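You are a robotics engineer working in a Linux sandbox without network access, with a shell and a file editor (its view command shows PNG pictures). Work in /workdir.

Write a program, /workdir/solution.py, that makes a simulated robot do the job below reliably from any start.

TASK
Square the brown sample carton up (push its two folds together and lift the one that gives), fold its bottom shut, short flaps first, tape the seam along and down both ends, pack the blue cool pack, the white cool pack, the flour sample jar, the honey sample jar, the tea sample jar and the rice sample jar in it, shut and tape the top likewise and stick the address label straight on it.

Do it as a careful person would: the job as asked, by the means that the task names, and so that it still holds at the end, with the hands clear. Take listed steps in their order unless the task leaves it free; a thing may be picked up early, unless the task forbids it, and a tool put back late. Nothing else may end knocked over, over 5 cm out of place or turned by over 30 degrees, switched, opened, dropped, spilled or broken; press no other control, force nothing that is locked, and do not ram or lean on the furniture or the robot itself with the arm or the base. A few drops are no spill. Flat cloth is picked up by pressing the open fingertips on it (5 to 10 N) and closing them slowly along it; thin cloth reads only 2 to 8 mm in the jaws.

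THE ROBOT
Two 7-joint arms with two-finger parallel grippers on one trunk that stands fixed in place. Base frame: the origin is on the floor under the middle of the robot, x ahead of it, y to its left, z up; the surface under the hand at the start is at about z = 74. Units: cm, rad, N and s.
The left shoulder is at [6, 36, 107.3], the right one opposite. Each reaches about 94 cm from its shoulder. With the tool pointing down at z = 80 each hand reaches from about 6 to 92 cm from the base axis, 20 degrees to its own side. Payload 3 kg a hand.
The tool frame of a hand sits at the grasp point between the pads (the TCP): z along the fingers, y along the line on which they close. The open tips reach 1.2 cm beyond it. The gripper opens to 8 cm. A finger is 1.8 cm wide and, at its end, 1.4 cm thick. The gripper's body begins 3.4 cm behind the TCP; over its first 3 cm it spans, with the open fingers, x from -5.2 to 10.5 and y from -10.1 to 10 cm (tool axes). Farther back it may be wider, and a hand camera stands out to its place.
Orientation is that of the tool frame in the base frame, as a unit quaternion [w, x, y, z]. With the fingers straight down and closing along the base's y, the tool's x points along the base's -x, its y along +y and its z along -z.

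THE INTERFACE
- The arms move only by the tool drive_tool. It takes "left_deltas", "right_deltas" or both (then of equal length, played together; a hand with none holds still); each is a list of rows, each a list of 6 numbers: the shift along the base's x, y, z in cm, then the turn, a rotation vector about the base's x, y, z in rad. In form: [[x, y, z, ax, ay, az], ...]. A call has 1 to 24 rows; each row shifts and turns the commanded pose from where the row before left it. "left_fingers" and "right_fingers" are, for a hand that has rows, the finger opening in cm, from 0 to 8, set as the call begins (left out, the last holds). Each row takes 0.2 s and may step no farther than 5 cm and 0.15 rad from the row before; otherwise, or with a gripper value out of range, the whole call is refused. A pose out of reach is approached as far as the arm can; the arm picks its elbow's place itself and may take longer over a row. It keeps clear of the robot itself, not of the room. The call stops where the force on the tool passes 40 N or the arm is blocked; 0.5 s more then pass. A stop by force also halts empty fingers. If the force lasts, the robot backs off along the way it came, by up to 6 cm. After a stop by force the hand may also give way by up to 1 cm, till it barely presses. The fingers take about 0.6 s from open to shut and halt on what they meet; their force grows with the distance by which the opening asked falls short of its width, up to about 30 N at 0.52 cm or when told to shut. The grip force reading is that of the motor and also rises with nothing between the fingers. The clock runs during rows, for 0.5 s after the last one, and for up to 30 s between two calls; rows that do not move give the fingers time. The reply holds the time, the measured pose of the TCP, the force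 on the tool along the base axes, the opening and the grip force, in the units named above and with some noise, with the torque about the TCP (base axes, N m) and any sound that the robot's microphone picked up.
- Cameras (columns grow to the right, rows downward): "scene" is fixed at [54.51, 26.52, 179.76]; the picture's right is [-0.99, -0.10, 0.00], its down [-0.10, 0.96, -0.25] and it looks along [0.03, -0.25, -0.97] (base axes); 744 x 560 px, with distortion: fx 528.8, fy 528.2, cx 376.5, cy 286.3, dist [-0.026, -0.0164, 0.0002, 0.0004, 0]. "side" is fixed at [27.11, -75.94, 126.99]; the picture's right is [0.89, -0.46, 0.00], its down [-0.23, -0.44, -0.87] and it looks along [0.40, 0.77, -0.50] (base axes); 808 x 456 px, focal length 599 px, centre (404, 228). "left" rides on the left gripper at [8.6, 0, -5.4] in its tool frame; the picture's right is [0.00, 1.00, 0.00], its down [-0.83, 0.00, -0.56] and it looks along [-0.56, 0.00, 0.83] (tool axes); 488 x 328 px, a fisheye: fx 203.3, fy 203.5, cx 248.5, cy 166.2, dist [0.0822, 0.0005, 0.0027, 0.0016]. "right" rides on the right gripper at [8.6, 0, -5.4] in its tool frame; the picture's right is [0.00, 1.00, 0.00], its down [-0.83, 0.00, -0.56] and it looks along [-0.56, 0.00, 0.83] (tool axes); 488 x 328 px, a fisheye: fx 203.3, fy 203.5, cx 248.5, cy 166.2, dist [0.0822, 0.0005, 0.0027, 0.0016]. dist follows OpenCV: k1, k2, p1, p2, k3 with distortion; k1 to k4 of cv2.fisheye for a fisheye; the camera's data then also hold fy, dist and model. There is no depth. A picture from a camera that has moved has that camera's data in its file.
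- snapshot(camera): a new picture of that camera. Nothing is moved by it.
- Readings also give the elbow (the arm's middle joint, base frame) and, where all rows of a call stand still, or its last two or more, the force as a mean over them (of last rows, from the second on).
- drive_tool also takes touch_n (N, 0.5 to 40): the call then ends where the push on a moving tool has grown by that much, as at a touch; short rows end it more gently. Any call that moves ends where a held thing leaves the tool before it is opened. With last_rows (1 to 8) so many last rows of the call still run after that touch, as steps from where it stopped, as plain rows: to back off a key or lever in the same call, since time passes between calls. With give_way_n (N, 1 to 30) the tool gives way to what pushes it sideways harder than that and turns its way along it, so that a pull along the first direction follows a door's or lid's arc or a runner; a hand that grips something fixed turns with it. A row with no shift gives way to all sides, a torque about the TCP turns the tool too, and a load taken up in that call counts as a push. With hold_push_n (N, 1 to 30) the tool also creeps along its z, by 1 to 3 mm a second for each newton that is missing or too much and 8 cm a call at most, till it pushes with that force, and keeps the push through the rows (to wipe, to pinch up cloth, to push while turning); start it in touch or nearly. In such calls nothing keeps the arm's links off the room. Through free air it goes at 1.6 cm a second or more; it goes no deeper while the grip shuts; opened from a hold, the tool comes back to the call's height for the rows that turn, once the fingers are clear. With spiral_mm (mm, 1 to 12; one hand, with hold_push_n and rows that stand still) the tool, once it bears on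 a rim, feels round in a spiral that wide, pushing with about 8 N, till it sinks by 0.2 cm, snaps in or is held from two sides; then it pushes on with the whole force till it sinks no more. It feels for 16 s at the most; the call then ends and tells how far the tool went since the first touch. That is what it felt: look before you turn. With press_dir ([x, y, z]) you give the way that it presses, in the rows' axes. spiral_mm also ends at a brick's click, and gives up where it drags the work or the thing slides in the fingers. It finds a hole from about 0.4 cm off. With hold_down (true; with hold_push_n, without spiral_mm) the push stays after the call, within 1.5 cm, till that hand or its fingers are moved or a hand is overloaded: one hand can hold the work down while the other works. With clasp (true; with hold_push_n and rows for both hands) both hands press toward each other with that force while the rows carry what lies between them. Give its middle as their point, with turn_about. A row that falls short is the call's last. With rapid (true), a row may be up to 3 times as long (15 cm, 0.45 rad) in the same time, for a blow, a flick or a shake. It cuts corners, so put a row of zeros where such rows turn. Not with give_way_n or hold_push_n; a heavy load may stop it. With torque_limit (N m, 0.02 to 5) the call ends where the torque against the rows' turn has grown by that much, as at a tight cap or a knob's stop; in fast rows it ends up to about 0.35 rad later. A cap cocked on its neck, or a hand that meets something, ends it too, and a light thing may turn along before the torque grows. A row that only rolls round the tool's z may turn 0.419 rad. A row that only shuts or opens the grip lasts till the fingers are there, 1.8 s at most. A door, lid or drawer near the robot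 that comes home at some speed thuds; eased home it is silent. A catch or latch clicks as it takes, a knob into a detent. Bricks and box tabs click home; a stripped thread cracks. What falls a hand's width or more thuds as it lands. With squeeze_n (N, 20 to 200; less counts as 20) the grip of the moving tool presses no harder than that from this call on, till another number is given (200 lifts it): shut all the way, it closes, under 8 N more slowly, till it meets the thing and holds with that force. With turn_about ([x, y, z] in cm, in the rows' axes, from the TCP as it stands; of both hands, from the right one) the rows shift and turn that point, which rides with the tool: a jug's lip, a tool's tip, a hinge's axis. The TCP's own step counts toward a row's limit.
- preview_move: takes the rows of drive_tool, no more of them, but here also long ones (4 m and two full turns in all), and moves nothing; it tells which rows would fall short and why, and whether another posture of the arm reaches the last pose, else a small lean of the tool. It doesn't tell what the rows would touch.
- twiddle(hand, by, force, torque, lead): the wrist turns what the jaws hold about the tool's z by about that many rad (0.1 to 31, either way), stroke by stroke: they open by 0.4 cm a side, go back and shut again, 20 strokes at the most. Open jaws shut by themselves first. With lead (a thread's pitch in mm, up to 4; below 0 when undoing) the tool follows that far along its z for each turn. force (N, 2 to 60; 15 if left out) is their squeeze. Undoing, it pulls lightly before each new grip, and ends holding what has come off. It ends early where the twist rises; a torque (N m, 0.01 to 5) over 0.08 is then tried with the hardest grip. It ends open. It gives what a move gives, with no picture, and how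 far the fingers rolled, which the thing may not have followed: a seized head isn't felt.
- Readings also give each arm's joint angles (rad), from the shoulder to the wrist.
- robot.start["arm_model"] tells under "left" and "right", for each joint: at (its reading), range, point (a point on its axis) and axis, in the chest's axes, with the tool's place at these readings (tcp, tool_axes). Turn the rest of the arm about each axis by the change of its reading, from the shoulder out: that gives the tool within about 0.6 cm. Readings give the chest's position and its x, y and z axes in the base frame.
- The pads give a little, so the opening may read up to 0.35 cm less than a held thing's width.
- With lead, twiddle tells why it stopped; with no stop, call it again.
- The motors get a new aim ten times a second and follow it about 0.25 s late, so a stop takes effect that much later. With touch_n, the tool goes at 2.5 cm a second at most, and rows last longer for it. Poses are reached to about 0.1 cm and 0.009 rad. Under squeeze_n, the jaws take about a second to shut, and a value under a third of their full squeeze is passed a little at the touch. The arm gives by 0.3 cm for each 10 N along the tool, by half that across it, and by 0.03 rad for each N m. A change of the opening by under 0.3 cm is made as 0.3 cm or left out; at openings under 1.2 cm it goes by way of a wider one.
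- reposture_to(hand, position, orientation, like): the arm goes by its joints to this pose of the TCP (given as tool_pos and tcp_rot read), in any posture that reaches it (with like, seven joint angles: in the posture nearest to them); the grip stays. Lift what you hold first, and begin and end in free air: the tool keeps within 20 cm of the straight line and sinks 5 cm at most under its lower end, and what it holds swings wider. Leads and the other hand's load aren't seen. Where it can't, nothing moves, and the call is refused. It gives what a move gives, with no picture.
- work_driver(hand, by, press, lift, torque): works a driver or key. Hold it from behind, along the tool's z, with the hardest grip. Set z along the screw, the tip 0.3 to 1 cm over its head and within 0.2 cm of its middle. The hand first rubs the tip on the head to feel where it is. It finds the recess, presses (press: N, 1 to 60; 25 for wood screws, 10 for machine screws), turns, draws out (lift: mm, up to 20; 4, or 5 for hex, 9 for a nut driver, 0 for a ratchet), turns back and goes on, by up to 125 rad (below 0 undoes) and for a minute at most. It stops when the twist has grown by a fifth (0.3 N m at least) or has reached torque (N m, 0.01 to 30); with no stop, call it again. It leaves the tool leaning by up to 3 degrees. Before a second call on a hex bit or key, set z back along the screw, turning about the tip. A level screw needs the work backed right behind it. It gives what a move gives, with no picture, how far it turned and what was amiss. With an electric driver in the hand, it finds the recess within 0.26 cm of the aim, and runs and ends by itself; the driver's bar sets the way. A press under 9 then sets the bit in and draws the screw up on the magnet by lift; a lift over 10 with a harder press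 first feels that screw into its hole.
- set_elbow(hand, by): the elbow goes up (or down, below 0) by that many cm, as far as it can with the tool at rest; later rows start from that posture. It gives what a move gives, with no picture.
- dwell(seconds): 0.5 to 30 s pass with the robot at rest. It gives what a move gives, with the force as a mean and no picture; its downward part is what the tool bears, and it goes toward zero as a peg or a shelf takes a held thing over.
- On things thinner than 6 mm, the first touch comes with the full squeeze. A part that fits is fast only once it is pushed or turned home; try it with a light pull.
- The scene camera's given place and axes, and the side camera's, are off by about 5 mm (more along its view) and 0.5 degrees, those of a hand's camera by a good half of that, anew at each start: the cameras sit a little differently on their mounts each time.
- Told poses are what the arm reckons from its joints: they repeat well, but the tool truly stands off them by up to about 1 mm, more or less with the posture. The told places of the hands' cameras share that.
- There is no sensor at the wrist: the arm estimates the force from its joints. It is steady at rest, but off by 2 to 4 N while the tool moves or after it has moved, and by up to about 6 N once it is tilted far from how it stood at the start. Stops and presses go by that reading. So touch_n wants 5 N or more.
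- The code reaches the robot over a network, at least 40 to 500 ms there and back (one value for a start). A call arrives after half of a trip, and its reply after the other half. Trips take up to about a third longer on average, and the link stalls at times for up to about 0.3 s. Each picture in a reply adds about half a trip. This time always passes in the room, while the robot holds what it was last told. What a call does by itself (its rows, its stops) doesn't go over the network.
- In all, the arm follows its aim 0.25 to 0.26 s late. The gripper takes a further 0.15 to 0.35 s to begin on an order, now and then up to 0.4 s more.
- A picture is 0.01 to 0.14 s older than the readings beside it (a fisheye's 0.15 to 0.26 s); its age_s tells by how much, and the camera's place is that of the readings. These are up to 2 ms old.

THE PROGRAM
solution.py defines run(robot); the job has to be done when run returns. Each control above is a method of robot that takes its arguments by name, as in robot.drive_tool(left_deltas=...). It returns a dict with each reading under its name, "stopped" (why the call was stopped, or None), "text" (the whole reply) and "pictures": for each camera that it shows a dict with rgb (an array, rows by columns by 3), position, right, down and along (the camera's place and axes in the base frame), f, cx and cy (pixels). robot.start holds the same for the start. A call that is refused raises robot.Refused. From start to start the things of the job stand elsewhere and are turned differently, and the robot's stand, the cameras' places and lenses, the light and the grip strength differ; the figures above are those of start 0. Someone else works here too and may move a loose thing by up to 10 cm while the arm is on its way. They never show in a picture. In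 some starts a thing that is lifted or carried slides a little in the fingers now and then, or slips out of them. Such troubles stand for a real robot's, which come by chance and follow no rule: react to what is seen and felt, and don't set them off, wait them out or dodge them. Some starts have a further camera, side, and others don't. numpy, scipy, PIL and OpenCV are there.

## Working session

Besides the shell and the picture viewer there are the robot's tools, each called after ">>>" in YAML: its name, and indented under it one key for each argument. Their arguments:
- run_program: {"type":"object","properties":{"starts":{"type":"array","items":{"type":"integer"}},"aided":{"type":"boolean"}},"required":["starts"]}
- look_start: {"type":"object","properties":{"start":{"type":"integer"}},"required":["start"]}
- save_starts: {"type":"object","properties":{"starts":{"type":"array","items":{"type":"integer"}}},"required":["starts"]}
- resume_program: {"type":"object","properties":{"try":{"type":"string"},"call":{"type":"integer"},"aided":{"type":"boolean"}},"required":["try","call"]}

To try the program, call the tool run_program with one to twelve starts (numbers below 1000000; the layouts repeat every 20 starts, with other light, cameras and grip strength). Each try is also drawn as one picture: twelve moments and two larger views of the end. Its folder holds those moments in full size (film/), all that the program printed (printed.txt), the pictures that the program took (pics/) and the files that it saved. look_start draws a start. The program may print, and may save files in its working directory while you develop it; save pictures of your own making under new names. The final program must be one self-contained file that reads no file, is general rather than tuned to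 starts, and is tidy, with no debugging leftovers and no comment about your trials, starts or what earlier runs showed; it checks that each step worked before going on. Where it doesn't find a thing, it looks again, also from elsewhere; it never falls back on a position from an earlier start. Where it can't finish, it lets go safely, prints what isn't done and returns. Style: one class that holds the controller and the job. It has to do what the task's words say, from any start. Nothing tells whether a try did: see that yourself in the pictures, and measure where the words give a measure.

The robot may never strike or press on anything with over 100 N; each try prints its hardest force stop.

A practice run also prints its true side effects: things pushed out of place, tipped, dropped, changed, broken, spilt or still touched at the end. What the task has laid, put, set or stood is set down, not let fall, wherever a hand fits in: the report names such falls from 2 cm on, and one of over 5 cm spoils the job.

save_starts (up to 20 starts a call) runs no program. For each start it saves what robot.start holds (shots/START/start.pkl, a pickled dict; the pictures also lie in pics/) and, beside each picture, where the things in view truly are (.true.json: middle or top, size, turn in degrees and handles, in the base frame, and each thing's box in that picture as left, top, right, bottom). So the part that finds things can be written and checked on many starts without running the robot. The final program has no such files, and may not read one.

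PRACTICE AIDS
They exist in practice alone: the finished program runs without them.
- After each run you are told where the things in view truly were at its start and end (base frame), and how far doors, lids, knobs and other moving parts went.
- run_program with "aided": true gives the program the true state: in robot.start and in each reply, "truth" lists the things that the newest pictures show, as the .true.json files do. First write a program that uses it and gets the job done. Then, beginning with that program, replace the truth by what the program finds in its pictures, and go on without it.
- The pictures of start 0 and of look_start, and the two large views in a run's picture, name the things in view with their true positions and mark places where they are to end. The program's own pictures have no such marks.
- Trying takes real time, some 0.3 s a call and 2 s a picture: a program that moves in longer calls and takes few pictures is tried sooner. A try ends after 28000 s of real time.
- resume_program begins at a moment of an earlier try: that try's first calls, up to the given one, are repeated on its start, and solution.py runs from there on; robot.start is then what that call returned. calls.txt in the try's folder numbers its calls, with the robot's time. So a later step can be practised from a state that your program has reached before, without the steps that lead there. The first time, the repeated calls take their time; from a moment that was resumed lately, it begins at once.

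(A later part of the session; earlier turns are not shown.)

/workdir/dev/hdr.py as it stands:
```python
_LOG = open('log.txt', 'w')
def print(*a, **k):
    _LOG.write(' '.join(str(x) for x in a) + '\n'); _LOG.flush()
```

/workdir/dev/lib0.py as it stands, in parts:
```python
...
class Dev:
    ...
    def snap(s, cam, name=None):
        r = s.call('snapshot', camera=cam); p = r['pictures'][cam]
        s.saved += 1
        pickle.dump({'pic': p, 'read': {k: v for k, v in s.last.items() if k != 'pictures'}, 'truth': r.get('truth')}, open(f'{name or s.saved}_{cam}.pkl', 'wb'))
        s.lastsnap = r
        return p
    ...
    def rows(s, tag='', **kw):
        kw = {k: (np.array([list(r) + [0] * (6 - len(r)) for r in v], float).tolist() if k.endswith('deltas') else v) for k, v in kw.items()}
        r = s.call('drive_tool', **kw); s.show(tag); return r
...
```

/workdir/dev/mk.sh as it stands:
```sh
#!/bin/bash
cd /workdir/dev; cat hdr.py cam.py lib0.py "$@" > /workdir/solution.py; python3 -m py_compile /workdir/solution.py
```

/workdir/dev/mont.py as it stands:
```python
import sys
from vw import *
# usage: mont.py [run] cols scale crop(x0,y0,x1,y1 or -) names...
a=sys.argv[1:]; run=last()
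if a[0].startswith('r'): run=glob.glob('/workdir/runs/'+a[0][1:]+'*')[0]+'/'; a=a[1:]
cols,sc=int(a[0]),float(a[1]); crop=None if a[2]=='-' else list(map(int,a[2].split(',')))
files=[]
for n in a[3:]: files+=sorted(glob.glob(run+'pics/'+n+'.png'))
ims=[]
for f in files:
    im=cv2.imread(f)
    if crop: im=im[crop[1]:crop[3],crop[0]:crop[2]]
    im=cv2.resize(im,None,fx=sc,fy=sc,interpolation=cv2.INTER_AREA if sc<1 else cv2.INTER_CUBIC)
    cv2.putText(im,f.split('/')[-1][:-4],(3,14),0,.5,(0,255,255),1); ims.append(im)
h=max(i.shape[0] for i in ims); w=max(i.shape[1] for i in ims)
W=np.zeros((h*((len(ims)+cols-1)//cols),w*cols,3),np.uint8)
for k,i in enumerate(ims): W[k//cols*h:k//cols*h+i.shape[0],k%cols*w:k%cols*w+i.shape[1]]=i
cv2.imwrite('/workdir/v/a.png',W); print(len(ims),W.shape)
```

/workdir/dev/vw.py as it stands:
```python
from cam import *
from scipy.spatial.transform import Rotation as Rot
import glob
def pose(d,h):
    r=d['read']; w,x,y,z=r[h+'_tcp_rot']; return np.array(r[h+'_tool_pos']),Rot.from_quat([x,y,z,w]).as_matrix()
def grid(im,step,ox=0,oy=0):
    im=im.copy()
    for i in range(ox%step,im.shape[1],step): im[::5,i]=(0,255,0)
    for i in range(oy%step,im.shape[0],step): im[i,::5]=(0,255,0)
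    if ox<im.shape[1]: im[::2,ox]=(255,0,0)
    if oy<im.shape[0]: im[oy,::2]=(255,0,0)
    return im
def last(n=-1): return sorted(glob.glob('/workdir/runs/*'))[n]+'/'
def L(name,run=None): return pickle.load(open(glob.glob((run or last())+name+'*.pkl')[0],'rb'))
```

```bash
cd /workdir/dev; ./lg 170 1 40; python3 mont.py 4 .8 150,0,650,456 '*side'
```

```text
/workdir/runs/020_start9/
[1] 63s held L[57.95,9.75,100.89] F[-2,-1,2] w3.99 R[58.01,-18.21,88.36] F[2,-2,0] w7.99 C[58.1,-21.6,74.2]y-90t0 kw=46 lw=134 rw=134
[2] 68s released R[57.98,-36.08,99.88] F[0,-1,0] w7.99 C[58.1,-21.5,74.2]y-90t0 kw=87 lw=93 rw=93
[3] 68s  L[57.95,9.73,100.88] F[-1,0,1] w3.99 R[57.98,-36.08,99.88] F[0,-1,0] w7.99 C[58.1,-21.5,74.2]y-90t0 kw=87 lw=93 rw=93
[5] 74s near L[58.18,-4.66,84.4] F[-1,-1,3] w5.02 R[58.23,-37.27,84.33] F[-1,-1,0] w5.02 C[58.1,-21.5,74.2]y-90t0 lw=93 rw=93
[7] 76s half12.6 L[58.22,-6.93,84.36] F[-1,0,3] w5.02 R[58.26,-35.05,84.29] F[-1,0,-1] w5.02 C[58.1,-21.5,74.2]y-90t0 kw=87 lw=93 rw=93
[8] 77s half12.35 L[58.22,-7.12,84.34] F[0,0,3] w5.02 R[58.25,-34.77,84.3] F[0,-2,0] w5.02 C[58.1,-21.2,74.2]y-91t0 kw=88 lw=92 rw=92
[9] 78s half12.1 L[58.26,-7.18,84.33] F[0,4,2] w5.02 R[58.24,-34.81,84.33] F[0,-5,0] w5.02 C[58.1,-21.2,74.2]y-91t0 kw=88 lw=92 rw=92
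[10] 79s half11.85 L[58.36,-7.16,84.26] F[0,7,3] w5.02 R[58.19,-34.81,84.39] F[-1,-9,0] w5.02 C[58.1,-21.2,74.2]y-91t0 kw=88 lw=92 rw=92
[12] 82s half L[58.26,-4.45,92.45] F[-1,2,2] w5.02 R[58.3,-31.28,92.39] F[0,-4,-1] w5.02 C[57.6,-20.8,75.4]y-88t6 kw=75 lw=105 rw=105
[13] 84s up L[57.58,-0.64,89.43] F[0,-1,2] w5.02 R[57.72,-27.28,89.59] F[1,-4,3] w4.95 C[55.6,-23.5,75.3]y-87t5 kw=45 lw=135 rw=135
[13] 84s  L[57.58,-0.64,89.43] F[0,-1,2] w5.02 q[0.0,0.8,0.4,1.7,1.0,1.3,1.9] R[57.72,-27.28,89.59] F[1,-4,3] w4.95 q[0.0,0.7,-0.2,1.8,1.0,1.8,1.6] C[55.6,-23.5,75.3]y-87
[15] 86s down L[57.66,-0.33,87.77] F[0,4,1] w5.05 R[57.78,-27.22,88.51] F[1,-3,16] w4.79 C[55.7,-23.7,74.7]y-87t2 kw=45 lw=135 rw=135
[16] 87s open L[57.56,2.35,87.92] F[1,-1,4] w5.02 R[57.65,-30.3,87.87] F[1,-2,-1] w5.02 C[55.6,-23.7,74.2]y-87t0 kw=55 lw=125 rw=125
[17] 90s away L[57.68,8.34,102.74] F[0,0,3] w5.02 R[57.71,-36.37,102.76] F[0,-1,-1] w5.02 C[55.7,-23.6,74.2]y-87t0 kw=86 lw=94 rw=94
[19] 90s  L[57.68,8.34,102.74] F[0,0,3] w5.02 R[57.71,-36.37,102.76] F[0,-1,-1] w5.02 C[55.7,-23.6,74.2]y-87t0 kb=0 kt=0 kw=86 lw=94 rb=0 rt=0 rw=94
     T C {'centre': [55.7, -23.6, 74.2], 'size': [24.0, 10.1, 0.4], 'yaw': -87.0, 'tilt': 0, 'foot_top_z': [74.0, 74.3]}
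     T C inside {'top': [51.3, -23.8, 82.8], 'size': [22.8, 15.8], 'yaw': -87.0}
     T C back wall now 86.0 c [55.6, -22.3, 91.5] piv [56.4, -34.3, 91.3] ax [-1.0, -0.06, 0.0]
     T C back top flap now 0.0 c [65.0, -21.8, 91.5] piv [60.7, -22.0, 91.5] ax [-0.06, 1.0, 0.0]
     T C right wall now 94.0 c [56.4, -35.1, 82.9] piv [56.4, -35.5, 74.3] ax [-1.0, -0.06, 0.0]
     T C back bottom flap now 0.0 c [46.3, -22.9, 91.5] piv [50.6, -22.6, 91.5] ax [0.06, -1.0, 0.0]
     T C right top flap now 0.0 c [65.4, -34.6, 82.8] piv [61.1, -34.8, 82.8] ax [0.0, 0.07, 1.0]
     T C right bottom flap now 0.0 c [47.4, -35.7, 82.8] piv [51.7, -35.4, 82.8] ax [0.0, -0.07, -1.0]
     T C left wall now 94.0 c [54.9, -10.8, 82.8] piv [54.9, -10.4, 91.3] ax [-1.0, -0.06, 0.0]
4 (365, 1600, 3)
```

View /workdir/v/a.png

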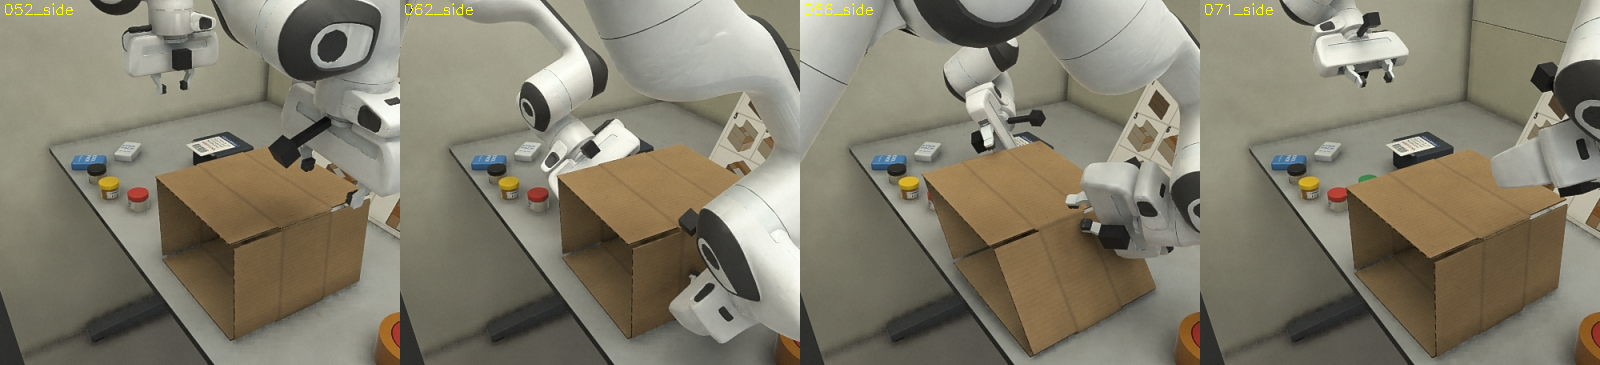

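```bash
cd /workdir/dev
head -20 p2.py > p2lib.py; sed -i '/^def run/,$d' p2lib.py; cat > t.py <<'E'
def run(robot):
    s = Dev(robot); s.keys = ('lw', 'rw')
    s.rows('still', left_deltas=[[0,0,0]]*3, right_deltas=[[0,0,0]]*3)
    for i in range(4): s.rows('up', left_deltas=[[0,0,.25]]*2, right_deltas=[[0,0,.25]]*2)
    for i in range(3): s.rows('in', left_deltas=[[0,-.25,0]], right_deltas=[[0,.25,0]])
    for i in range(3): s.rows('up', left_deltas=[[0,0,.25]]*4, right_deltas=[[0,0,.25]]*4)
    s.snap('left'); s.snap('right'); s.snap('side')
E
./mk.sh p2lib.py t.py; sed -n 48,53p ../runs/020_start9/calls.txt
```

```text
48 77.4 s drive_tool
49 78.3 s drive_tool
50 79.3 s drive_tool
51 79.3 s snapshot
52 81.8 s drive_tool
53 84.4 s drive_tool
```

>>> resume_program:
  try: "020_start9"
  call: 50
  aided: true

```text
start 9: the program ran to its end; ended at 91 s after 14 calls; force stops 0; side effects: out carton right is still touched; out carton left is still touched; picture: runs/021_start9/film.png
truly, at the start (base frame, cm): brown sample carton middle [59.0, -8.5, 74.2], turned -90.0 degrees; blue cool pack middle [45.9, 35.7, 75.2], turned -120.0 degrees; brown sample carton inside top [54.5, -8.5, 82.8], turned -90.0 degrees; white cool pack middle [57.3, 36.7, 75.2], turned -44.0 degrees; flour sample jar middle [48.5, 10.0, 76.0], turned -102.0 degrees; honey sample jar middle [44.9, 18.2, 76.0], turned 13.0 degrees; tea sample jar middle [57.0, 10.0, 76.0], turned -75.0 degrees; rice sample jar middle [44.9, 26.5, 76.0], turned 106.0 degrees; address label middle [72.0, 16.5, 81.5], turned -90.0 degrees; brown sample carton left bottom flap middle [50.0, -5.0, 74.9], turned to 0.0 degrees (shut 90.0, open 0.0); brown sample carton front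 bottom flap middle [49.6, -8.5, 74.2], turned to 0.0 degrees (shut 90.0, open 0.0); brown sample carton left wall middle [59.0, -5.0, 74.9], turned to 2.0 degrees (shut 90.0, open 0.0); brown sample carton back bottom flap middle [49.6, -25.5, 75.2], turned to 0.0 degrees (shut 90.0, open 0.0); brown sample carton left top flap middle [68.0, -5.0, 74.9], turned to 0.0 degrees (shut 90.0, open 0.0); brown sample carton back wall middle [59.0, -25.5, 75.2], turned to 178.0 degrees (shut 90.0, open 0.0); brown sample carton front top flap middle [68.4, -8.5, 74.2], turned to 0.0 degrees (shut 90.0, open 0.0)
truly, at the end (base frame, cm): brown sample carton middle [58.1, -21.4, 74.2], turned -91.0 degrees; blue cool pack middle [45.9, 35.7, 75.2], turned -120.0 degrees; white cool pack middle [57.3, 36.7, 75.2], turned -44.0 degrees; flour sample jar middle [48.5, 10.0, 76.0], turned -102.0 degrees; honey sample jar middle [44.9, 18.2, 76.0], turned 13.0 degrees; tea sample jar middle [57.1, 12.0, 76.0], turned -76.0 degrees; rice sample jar middle [44.9, 26.5, 76.0], turned 106.0 degrees; address label middle [72.0, 16.5, 81.5], turned -90.0 degrees; brown sample carton left wall middle [58.4, -8.9, 82.9], turned to 91.7 degrees (shut 90.0, open 0.0); brown sample carton right wall middle [57.9, -33.3, 82.9], turned to 91.7 degrees (shut 90.0, open 0.0); brown sample carton left top flap middle [67.3, -9.1, 82.9], turned to -0.0 degrees (shut 90.0, open 0.0); brown sample carton right top flap middle [66.9, -33.5, 82.9], turned to 0.0 degrees (shut 90.0, open 0.0); brown sample carton left bottom flap middle [49.4, -8.8, 82.9], turned to -0.0 degrees (shut 90.0, open 0.0); brown sample carton right bottom flap middle [48.9, -33.1, 82.9], turned to 0.0 degrees (shut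 90.0, open 0.0); brown sample carton back wall middle [58.1, -20.9, 91.5], turned to 88.3 degrees (shut 90.0, open 0.0); brown sample carton back top flap middle [67.5, -21.0, 91.5], turned to 0.0 degrees (shut 90.0, open 0.0)
truly, parts that move: brown sample carton left bottom flap turns from 90 (shut) to 0 (open) degrees: 0 at the start, 0 to 0 on the way, -0 at the end; brown sample carton front bottom flap turns from 90 (shut) to 0 (open) degrees: 0 at the start, 0 to 0 on the way, 0 at the end; brown sample carton left wall turns from 90 (shut) to 0 (open) degrees: 2 at the start, 2 to 134.5 on the way, 91.7 at the end; brown sample carton back bottom flap turns from 90 (shut) to 0 (open) degrees: 0 at the start, 0 to 0 on the way, 0 at the end; brown sample carton left top flap turns from 90 (shut) to 0 (open) degrees: 0 at the start, 0 to 0 on the way, -0 at the end; brown sample carton back wall turns from 90 (shut) to 0 (open) degrees: 178 at the start, 45.5 to 178 on the way, 88.3 at the end; brown sample carton front top flap turns from 90 (shut) to 0 (open) degrees: 0 at the start, 0 to 0 on the way, 0 at the end; brown sample carton right wall turns from 90 (shut) to 0 (open) degrees: 134.5 at the start, 91.2 to 134.5 on the way, 91.7 at the end
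```

```bash
cd /workdir/dev; ./lg 170 1 40; python3 mont.py 3 1 - '*left' '*right'
```

```text
/workdir/runs/021_start9/
[1] 80s still L[58.36,-7.18,84.29] F[0,7,3] w5.02 R[58.19,-34.77,84.41] F[0,-9,0] w5.02 C[58.1,-21.2,74.2]y-91t0 lw=92 rw=92
[2] 81s up L[58.35,-7.17,84.77] F[-1,9,3] w5.02 R[58.24,-34.78,84.84] F[-1,-9,0] w5.02 C[58.1,-21.2,74.2]y-91t0 lw=92 rw=92
[3] 82s up L[58.31,-7.16,85.29] F[1,7,1] w5.02 R[58.28,-34.78,85.36] F[0,-9,0] w5.02 C[58.1,-21.2,74.2]y-91t0 lw=92 rw=92
[4] 83s up L[58.32,-7.16,85.76] F[-1,7,2] w5.02 R[58.25,-34.8,85.89] F[0,-9,1] w5.02 C[58.1,-21.2,74.2]y-91t0 lw=91 rw=91
[5] 84s up L[58.32,-7.16,86.26] F[0,8,2] w5.02 R[58.22,-34.79,86.32] F[0,-10,1] w5.02 C[58.1,-21.2,74.2]y-91t0 lw=91 rw=91
[6] 85s in L[58.42,-7.15,86.26] F[0,13,2] w5.02 R[58.22,-34.77,86.4] F[0,-14,1] w5.02 C[58.1,-21.2,74.2]y-91t0 lw=91 rw=91
[7] 86s in L[58.48,-7.18,86.22] F[0,17,2] w5.02 R[58.24,-34.76,86.46] F[0,-18,1] w5.02 C[58.1,-21.2,74.2]y-91t0 lw=91 rw=91
[8] 86s in L[58.53,-7.2,86.15] F[0,21,2] w5.02 R[58.26,-34.76,86.44] F[-1,-22,1] w5.02 C[58.1,-21.2,74.2]y-91t0 lw=91 rw=91
[9] 88s up L[58.57,-7.2,87.22] F[0,20,1] w5.02 R[58.31,-34.77,87.37] F[-1,-22,1] w5.02 C[58.1,-21.2,74.2]y-91t0 lw=91 rw=91
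[10] 89s up L[58.52,-7.19,88.16] F[1,19,0] w5.02 R[58.24,-34.77,88.36] F[-2,-22,1] w5.02 C[58.1,-21.3,74.2]y-91t0 lw=92 rw=92
[11] 91s up L[58.52,-7.18,89.15] F[2,20,1] w5.02 R[58.28,-34.76,89.43] F[-2,-23,1] w5.02 C[58.1,-21.4,74.2]y-91t0 lw=92 rw=92
2 (328, 1464, 3)
```

```bash
cd /workdir/dev; python3 - <<'E'
import cv2,glob,numpy as np
r='/workdir/runs/021_start9/pics/'
a=[cv2.imread(sorted(glob.glob(r+'*'+k+'.png'))[-1]) for k in ('left','right','side')]
b=cv2.imread(glob.glob('/workdir/runs/020_start9/pics/062_side.png')[0])
im=[cv2.resize(a[0][130:300,130:370],None,fx=2.5,fy=2.5,interpolation=cv2.INTER_CUBIC),cv2.resize(b[180:350,420:660],None,fx=2.5,fy=2.5,interpolation=cv2.INTER_CUBIC)]
cv2.imwrite('/workdir/v/a.png',np.hstack(im))
E
```

```text
(no output)
```

View /workdir/v/a.png

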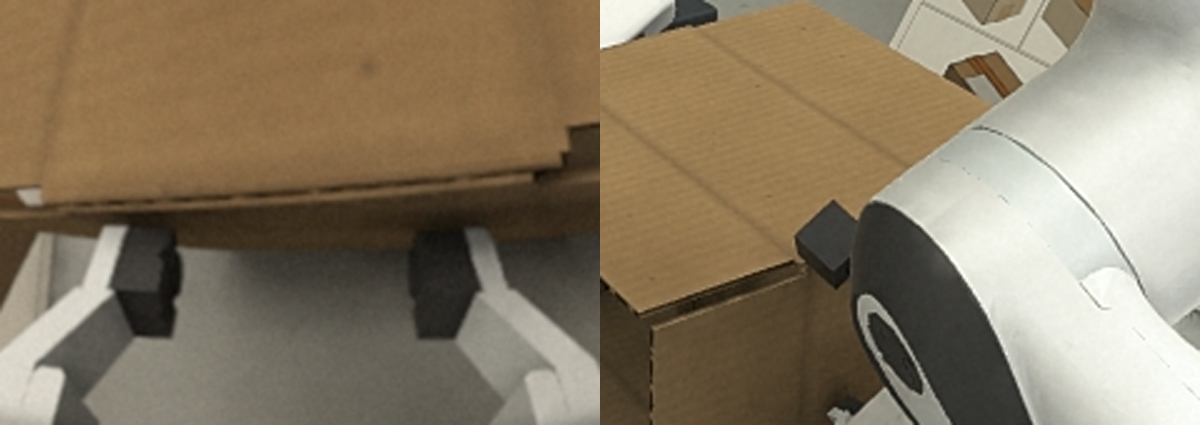

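```bash
cd /workdir; ls dev; ls
```

```text
cam.py
e1.py
e2.py
e3.py
e4.py
e5.py
e6.py
e7.py
g1.py
g2.py
hdr.py
kin.py
lg
lib0.py
mk.sh
mont.py
p1.py
p2.py
p2lib.py
t.py
t_ik.py
vw.py
__pycache__
dev
pics
runs
shots
solution.py
start0
v
```

```bash
cd /workdir/dev; cat lib0.py; cat p1.py; cat mk.sh; cat hdr.py; cat lg
```

```text
import numpy as np, cv2, time, pickle
from scipy.spatial.transform import Rotation as Rot
np.set_printoptions(precision=2, suppress=True, linewidth=170)
V = lambda *a: np.array(a, float)
def unit(v):
    v = np.asarray(v, float); return v / np.linalg.norm(v)
def rot(axis, deg):
    return Rot.from_rotvec(unit(axis) * np.radians(deg)).as_matrix()
X, Y, Z = np.eye(3)
DOWN = np.diag([-1., 1, -1])
def frame(z, x):
    z = unit(z); x = unit(x - z * np.dot(x, z)); return np.column_stack([x, np.cross(z, x), z])
def frame_zy(z, y):
    z = unit(z); y = unit(y - z * np.dot(y, z)); return np.column_stack([np.cross(y, z), y, z])
class Dev:
    budget = 400; stops = 0
    def __init__(s, robot):
        s.r = robot; s.last = robot.start; s.n = 0; s.saved = 0; s.cmd = {h: (s.pos(h), s.ori(h)) for h in ('left', 'right')}
    def pos(s, h): return np.array(s.last[h + '_tool_pos'], float)
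    def ori(s, h):
        w, x, y, z = s.last[h + '_tcp_rot']; return Rot.from_quat([x, y, z, w]).as_matrix()
    def force(s, h): return np.array(s.last[h + '_force'], float)
    def width(s, h): return s.last[h + '_gripper_width']
    def call(s, name, **kw):
        t = time.time()
        if s.n > s.budget or s.stops > 6: raise SystemExit('budget')
        r = getattr(s.r, name)(**kw); s.n += 1
        if 'left_tool_pos' in r: s.last = r
        s.dt = time.time() - t
        s.stops += 'passed its limit' in str(r.get('stopped')) or 'blocked' in str(r.get('stopped'))
        for h in ('left', 'right'):
            if name == 'drive_tool' and h + '_deltas' in kw:
                p, R = s.cmd[h]
                for d in kw[h + '_deltas']:
                    p = p + np.array(d[:3]); R = Rot.from_rotvec(d[3:]).as_matrix() @ R
                s.cmd[h] = (p, R)
            if name in ('reposture_to',) or r['stopped'] or 'out of reach' in r['text'] or 'hold_push_n' in kw or 'give_way_n' in kw: s.cmd[h] = (s.pos(h), s.ori(h))
        return r
    def show(s, tag='', hands=('left', 'right'), q=False):
        r = s.last
        out = f"[{s.n}] {r['t']:.0f}s {tag}"
        for h in hands:
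            out += f" {h[0].upper()}{s.pos(h).round(2).tolist()} F{s.force(h).round(0).astype(int).tolist()} w{s.width(h):.2f}"
            if q: out += f" q{np.array(r[h+'_joint angles']).round(1).tolist()}"
        out += ' ' + s.angs()
        for line in r['text'].split('\n'):
            if line and not line.startswith(('t:', 'left_', 'right_', 'chest', 'left joints allow', 'right joints allow', 'stops so far')): out += '\n     | ' + line[:150]
        print(out.replace(', ', ','))
    def truth(s, r=None, keys=('',)):
        r = r or s.last
        for t in r.get('truth', []) or []:
            if any(k in t['name'] for k in keys):
                n = t['name'].replace('brown sample carton', 'C')
                if 'moves' in t: print('     T', n, 'now', t['now'], 'c', t['centre'], 'piv', t['pivot'], 'ax', t['axis'])
                else: print('     T', n, {k: v for k, v in t.items() if k not in ('name', 'box')})
    def path(s, paths, step=4.0, turn=0.13, fingers=None, tag='', quiet=False, **kw):
        """paths: {hand: [(p, R), ...]} way points with equal counts"""
        hands = list(paths); cur = {h: s.cmd[h] for h in hands}
        rows = {h: [] for h in hands}
        for i in range(len(paths[hands[0]])):
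            d = {}
            for h in hands:
                p, R = paths[h][i]
                p = cur[h][0] if p is None else np.asarray(p, float); R = cur[h][1] if R is None else R
                d[h] = (p - cur[h][0], Rot.from_matrix(R @ cur[h][1].T).as_rotvec()); cur[h] = (p, R)
            n = max(1, *[int(np.ceil(max(np.linalg.norm(a) / step, np.linalg.norm(b) / turn) - 1e-6)) for a, b in d.values()])
            for h in hands: rows[h] += [list(map(float, np.r_[d[h][0] / n, d[h][1] / n]))] * n
        N = len(rows[hands[0]])
        for k in range(0, N, 24):
            a = {h + '_deltas': rows[h][k:k + 24] for h in hands}
            for h, w in (fingers or {}).items(): a[h + '_fingers'] = float(w)
            r = s.call('drive_tool', **a, **kw)
            if r['stopped']: break
        if not quiet: s.show(tag, hands)
        return r
    def go(s, h, p=None, R=None, w=None, **kw):
        return s.path({h: [(p, R)]}, fingers=None if w is None else {h: w}, **kw)
    def by(s, h, d, **kw): return s.go(h, s.cmd[h][0] + np.asarray(d, float), **kw)
    def grip(s, h, w, rows=4, tag='grip', **kw):
        r = s.call('drive_tool', **{h + '_deltas': [[0] * 6] * rows, h + '_fingers': float(w)}, **kw); s.show(tag, [h]); return r
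    def snap(s, cam, name=None):
        r = s.call('snapshot', camera=cam); p = r['pictures'][cam]
        s.saved += 1
        pickle.dump({'pic': p, 'read': {k: v for k, v in s.last.items() if k != 'pictures'}, 'truth': r.get('truth')}, open(f'{name or s.saved}_{cam}.pkl', 'wb'))
        s.lastsnap = r
        return p
    def look(s, h, eye, at, up=None, **kw):
        """put the hand camera at eye, looking at a point; up = direction of the picture's top"""
        al = unit(np.asarray(at, float) - eye)
        dn = -np.asarray(up if up is not None else -X, float); dn = unit(dn - al * (dn @ al)); rt = np.cross(dn, al)
        C = np.column_stack([V(0, 1, 0), unit(V(-.83, 0, -.56)), unit(V(-.56, 0, .83))])
        R = np.column_stack([rt, dn, al]) @ C.T
        R = Rot.from_matrix(R).as_matrix()
        return s.go(h, np.asarray(eye, float) - R @ V(8.6, 0, -5.4), R, **kw)
    keys = None
    def angs(s, r=None):
        r = r or s.last; o = []
        for t in r.get('truth', []) or []:
            n = t['name'].replace('brown sample carton', '').strip()
            if 'moves' in t:
                k = ''.join(w[0] if w != 'back' else 'k' for w in n.split()[:2])
                if s.keys is None or k in s.keys: o.append(k + f"={t['now']:.0f}")
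            elif n == '': o.append(f"C{t['centre']}y{t['yaw']:.0f}t{t['tilt']}")
        return ' '.join(sorted(o))
    def rows(s, tag='', **kw):
        kw = {k: (np.array([list(r) + [0] * (6 - len(r)) for r in v], float).tolist() if k.endswith('deltas') else v) for k, v in kw.items()}
        r = s.call('drive_tool', **kw); s.show(tag); return r
    def tv(s, name, key='now'):
        for t in s.last['truth']:
            if t['name'].endswith(name): return t[key]
ZT = 74.0
def sind(a): return np.sin(np.radians(a))
def cosd(a): return np.cos(np.radians(a))
def square(s, A, ex, shift, over=147):
    ey = np.cross(Z, ex)
    RL = lambda lean: rot(ex, -lean) @ frame(-Z, ey)
    RR = lambda tilt: rot(ex, tilt) @ frame(-Z, -ex)
    cl, cr = V(-.9, 0, 1.2), V(0, -4, 1.2)
    LP = lambda p, lean=6: (p - RL(lean) @ cl, RL(lean))
    RP = lambda p, tilt=7: (p - RR(tilt) @ cr, RR(tilt))
    pl, pr = A + .4 * ey + .38 * Z, A - 41.6 * ey + .85 * Z
    s.path({'left': [LP(pl + 10 * Z)], 'right': [RP(pr + 10 * Z)]}, fingers={'left': 4, 'right': 8}, quiet=True)
    s.path({'left': [LP(pl)], 'right': [RP(pr)]}, step=2.5, quiet=True)
    def squeeze(): return (s.force('left') - s.force('right')) @ ey / 2
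    f0 = squeeze()
    for i in range(15):
        pl = pl - .1 * ey; pr = pr + .1 * ey
        s.path({'left': [LP(pl)] * 2, 'right': [RP(pr)] * 2}, quiet=True)
        if squeeze() - f0 > 5: break
    s.show('pinched')
    pr = pr + 3 * Z + .15 * ey
    s.path({'left': [LP(pl)], 'right': [RP(pr)]}, step=.6, tag='lift')
    top = 0
    for i in range(25):
        pr = pr + .2 * ey
        s.path({'left': [LP(pl)] * 2, 'right': [RP(pr)] * 2}, quiet=True)
        f = squeeze() - f0; top = max(top, f); print('  ', round(f, 1), s.tv('left wall'))
        if f < top - 2.5 or s.tv('left wall') > 6: break
    def arc(th): return -(24 + 17 * cosd(th) + .4 * sind(th) - .3) * ey + 17 * sind(th) * Z
    L, R = [], []
    for th in np.arange(20, 81, 5):
        k = np.interp(th, [30, 75], [0, 1])
        a = A + shift * k + (.38 + np.interp(th, [20, 35], [0, 1.2])) * Z - .2 * ey
        L.append(LP(a, np.interp(th, [40, 75], [6, 28]))); R.append(RP(a + arc(th)))
    for k in range(0, len(L), 3): s.path({'left': L[k:k + 3], 'right': R[k:k + 3]}, step=2, tag=f'arc{k}')
    th = 82.; p = a + arc(th) - 1.0 * Z
    s.path({'left': [LP(a - .4 * Z, 28)], 'right': [RP(p)]}, step=.5, tag='level')
    for i in range(20):
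        if s.force('right')[2] > 12: break
        p = p - .2 * Z; s.path({'right': [RP(p)]}, quiet=True)
    s.show('pressed'); z0 = p[2] + .35 - 17 * sind(th)
    s.path({'left': [(s.cmd['left'][0] + 1 * ey, None)]}, step=.25); s.show()
    s.path({'left': [(s.cmd['left'][0] + 3 * ey + 1 * Z, None), (s.cmd['left'][0] + 16 * ey + 25 * Z, RL(0))]})
    while th < over - 1:
        n = min(th + 4, over)
        rad = -cosd(th) * ey + sind(th) * Z
        fr = s.force('right') @ rad
        p = p + 17 * ((cosd(th) - cosd(n)) * ey + (sind(n) - sind(th)) * Z) + np.clip((fr - np.interp(th, [95, 125], [13, 6])) / 60, -.15, .3) * rad
        th = n
        s.path({'right': [RP(p)] * 2}, tag=f'{th:.0f} fr{fr:.0f}')
        if th > 115: th = 180 - np.degrees(np.arcsin(min(1, ((s.pos('right') + s.ori('right') @ cr)[2] - z0 + .35 * cosd(th)) / 17)))
    s.snap('side')
    back = [RP(p + 17 * ((cosd(th) - cosd(n)) * ey + (sind(n) - sind(th)) * Z) + .6 * Z) for n in np.linspace(th, 100, 7)]
    s.path({'right': back + [(back[-1][0] + 6 * Z - 3 * ey, None)]}, step=2, tag='released')
    s.snap('side'); s.show()
def run(robot):
    s = Dev(robot); s.keys = ('lw', 'rw', 'kw')
    s.snap('side')
    square(s, V(59, 3.5, ZT), X, V(-1, -12, 0))
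#!/bin/bash
cd /workdir/dev; cat hdr.py cam.py lib0.py "$@" > /workdir/solution.py; python3 -m py_compile /workdir/solution.py
_LOG = open('log.txt', 'w')
def print(*a, **k):
    _LOG.write(' '.join(str(x) for x in a) + '\n'); _LOG.flush()
#!/bin/bash
d=$(ls -d /workdir/runs/*/ | tail -${2:-1} | head -1); echo $d; tail -${3:-70} $d/log.txt | cut -c1-${1:-200}; tail -5 $d/printed.txt
```

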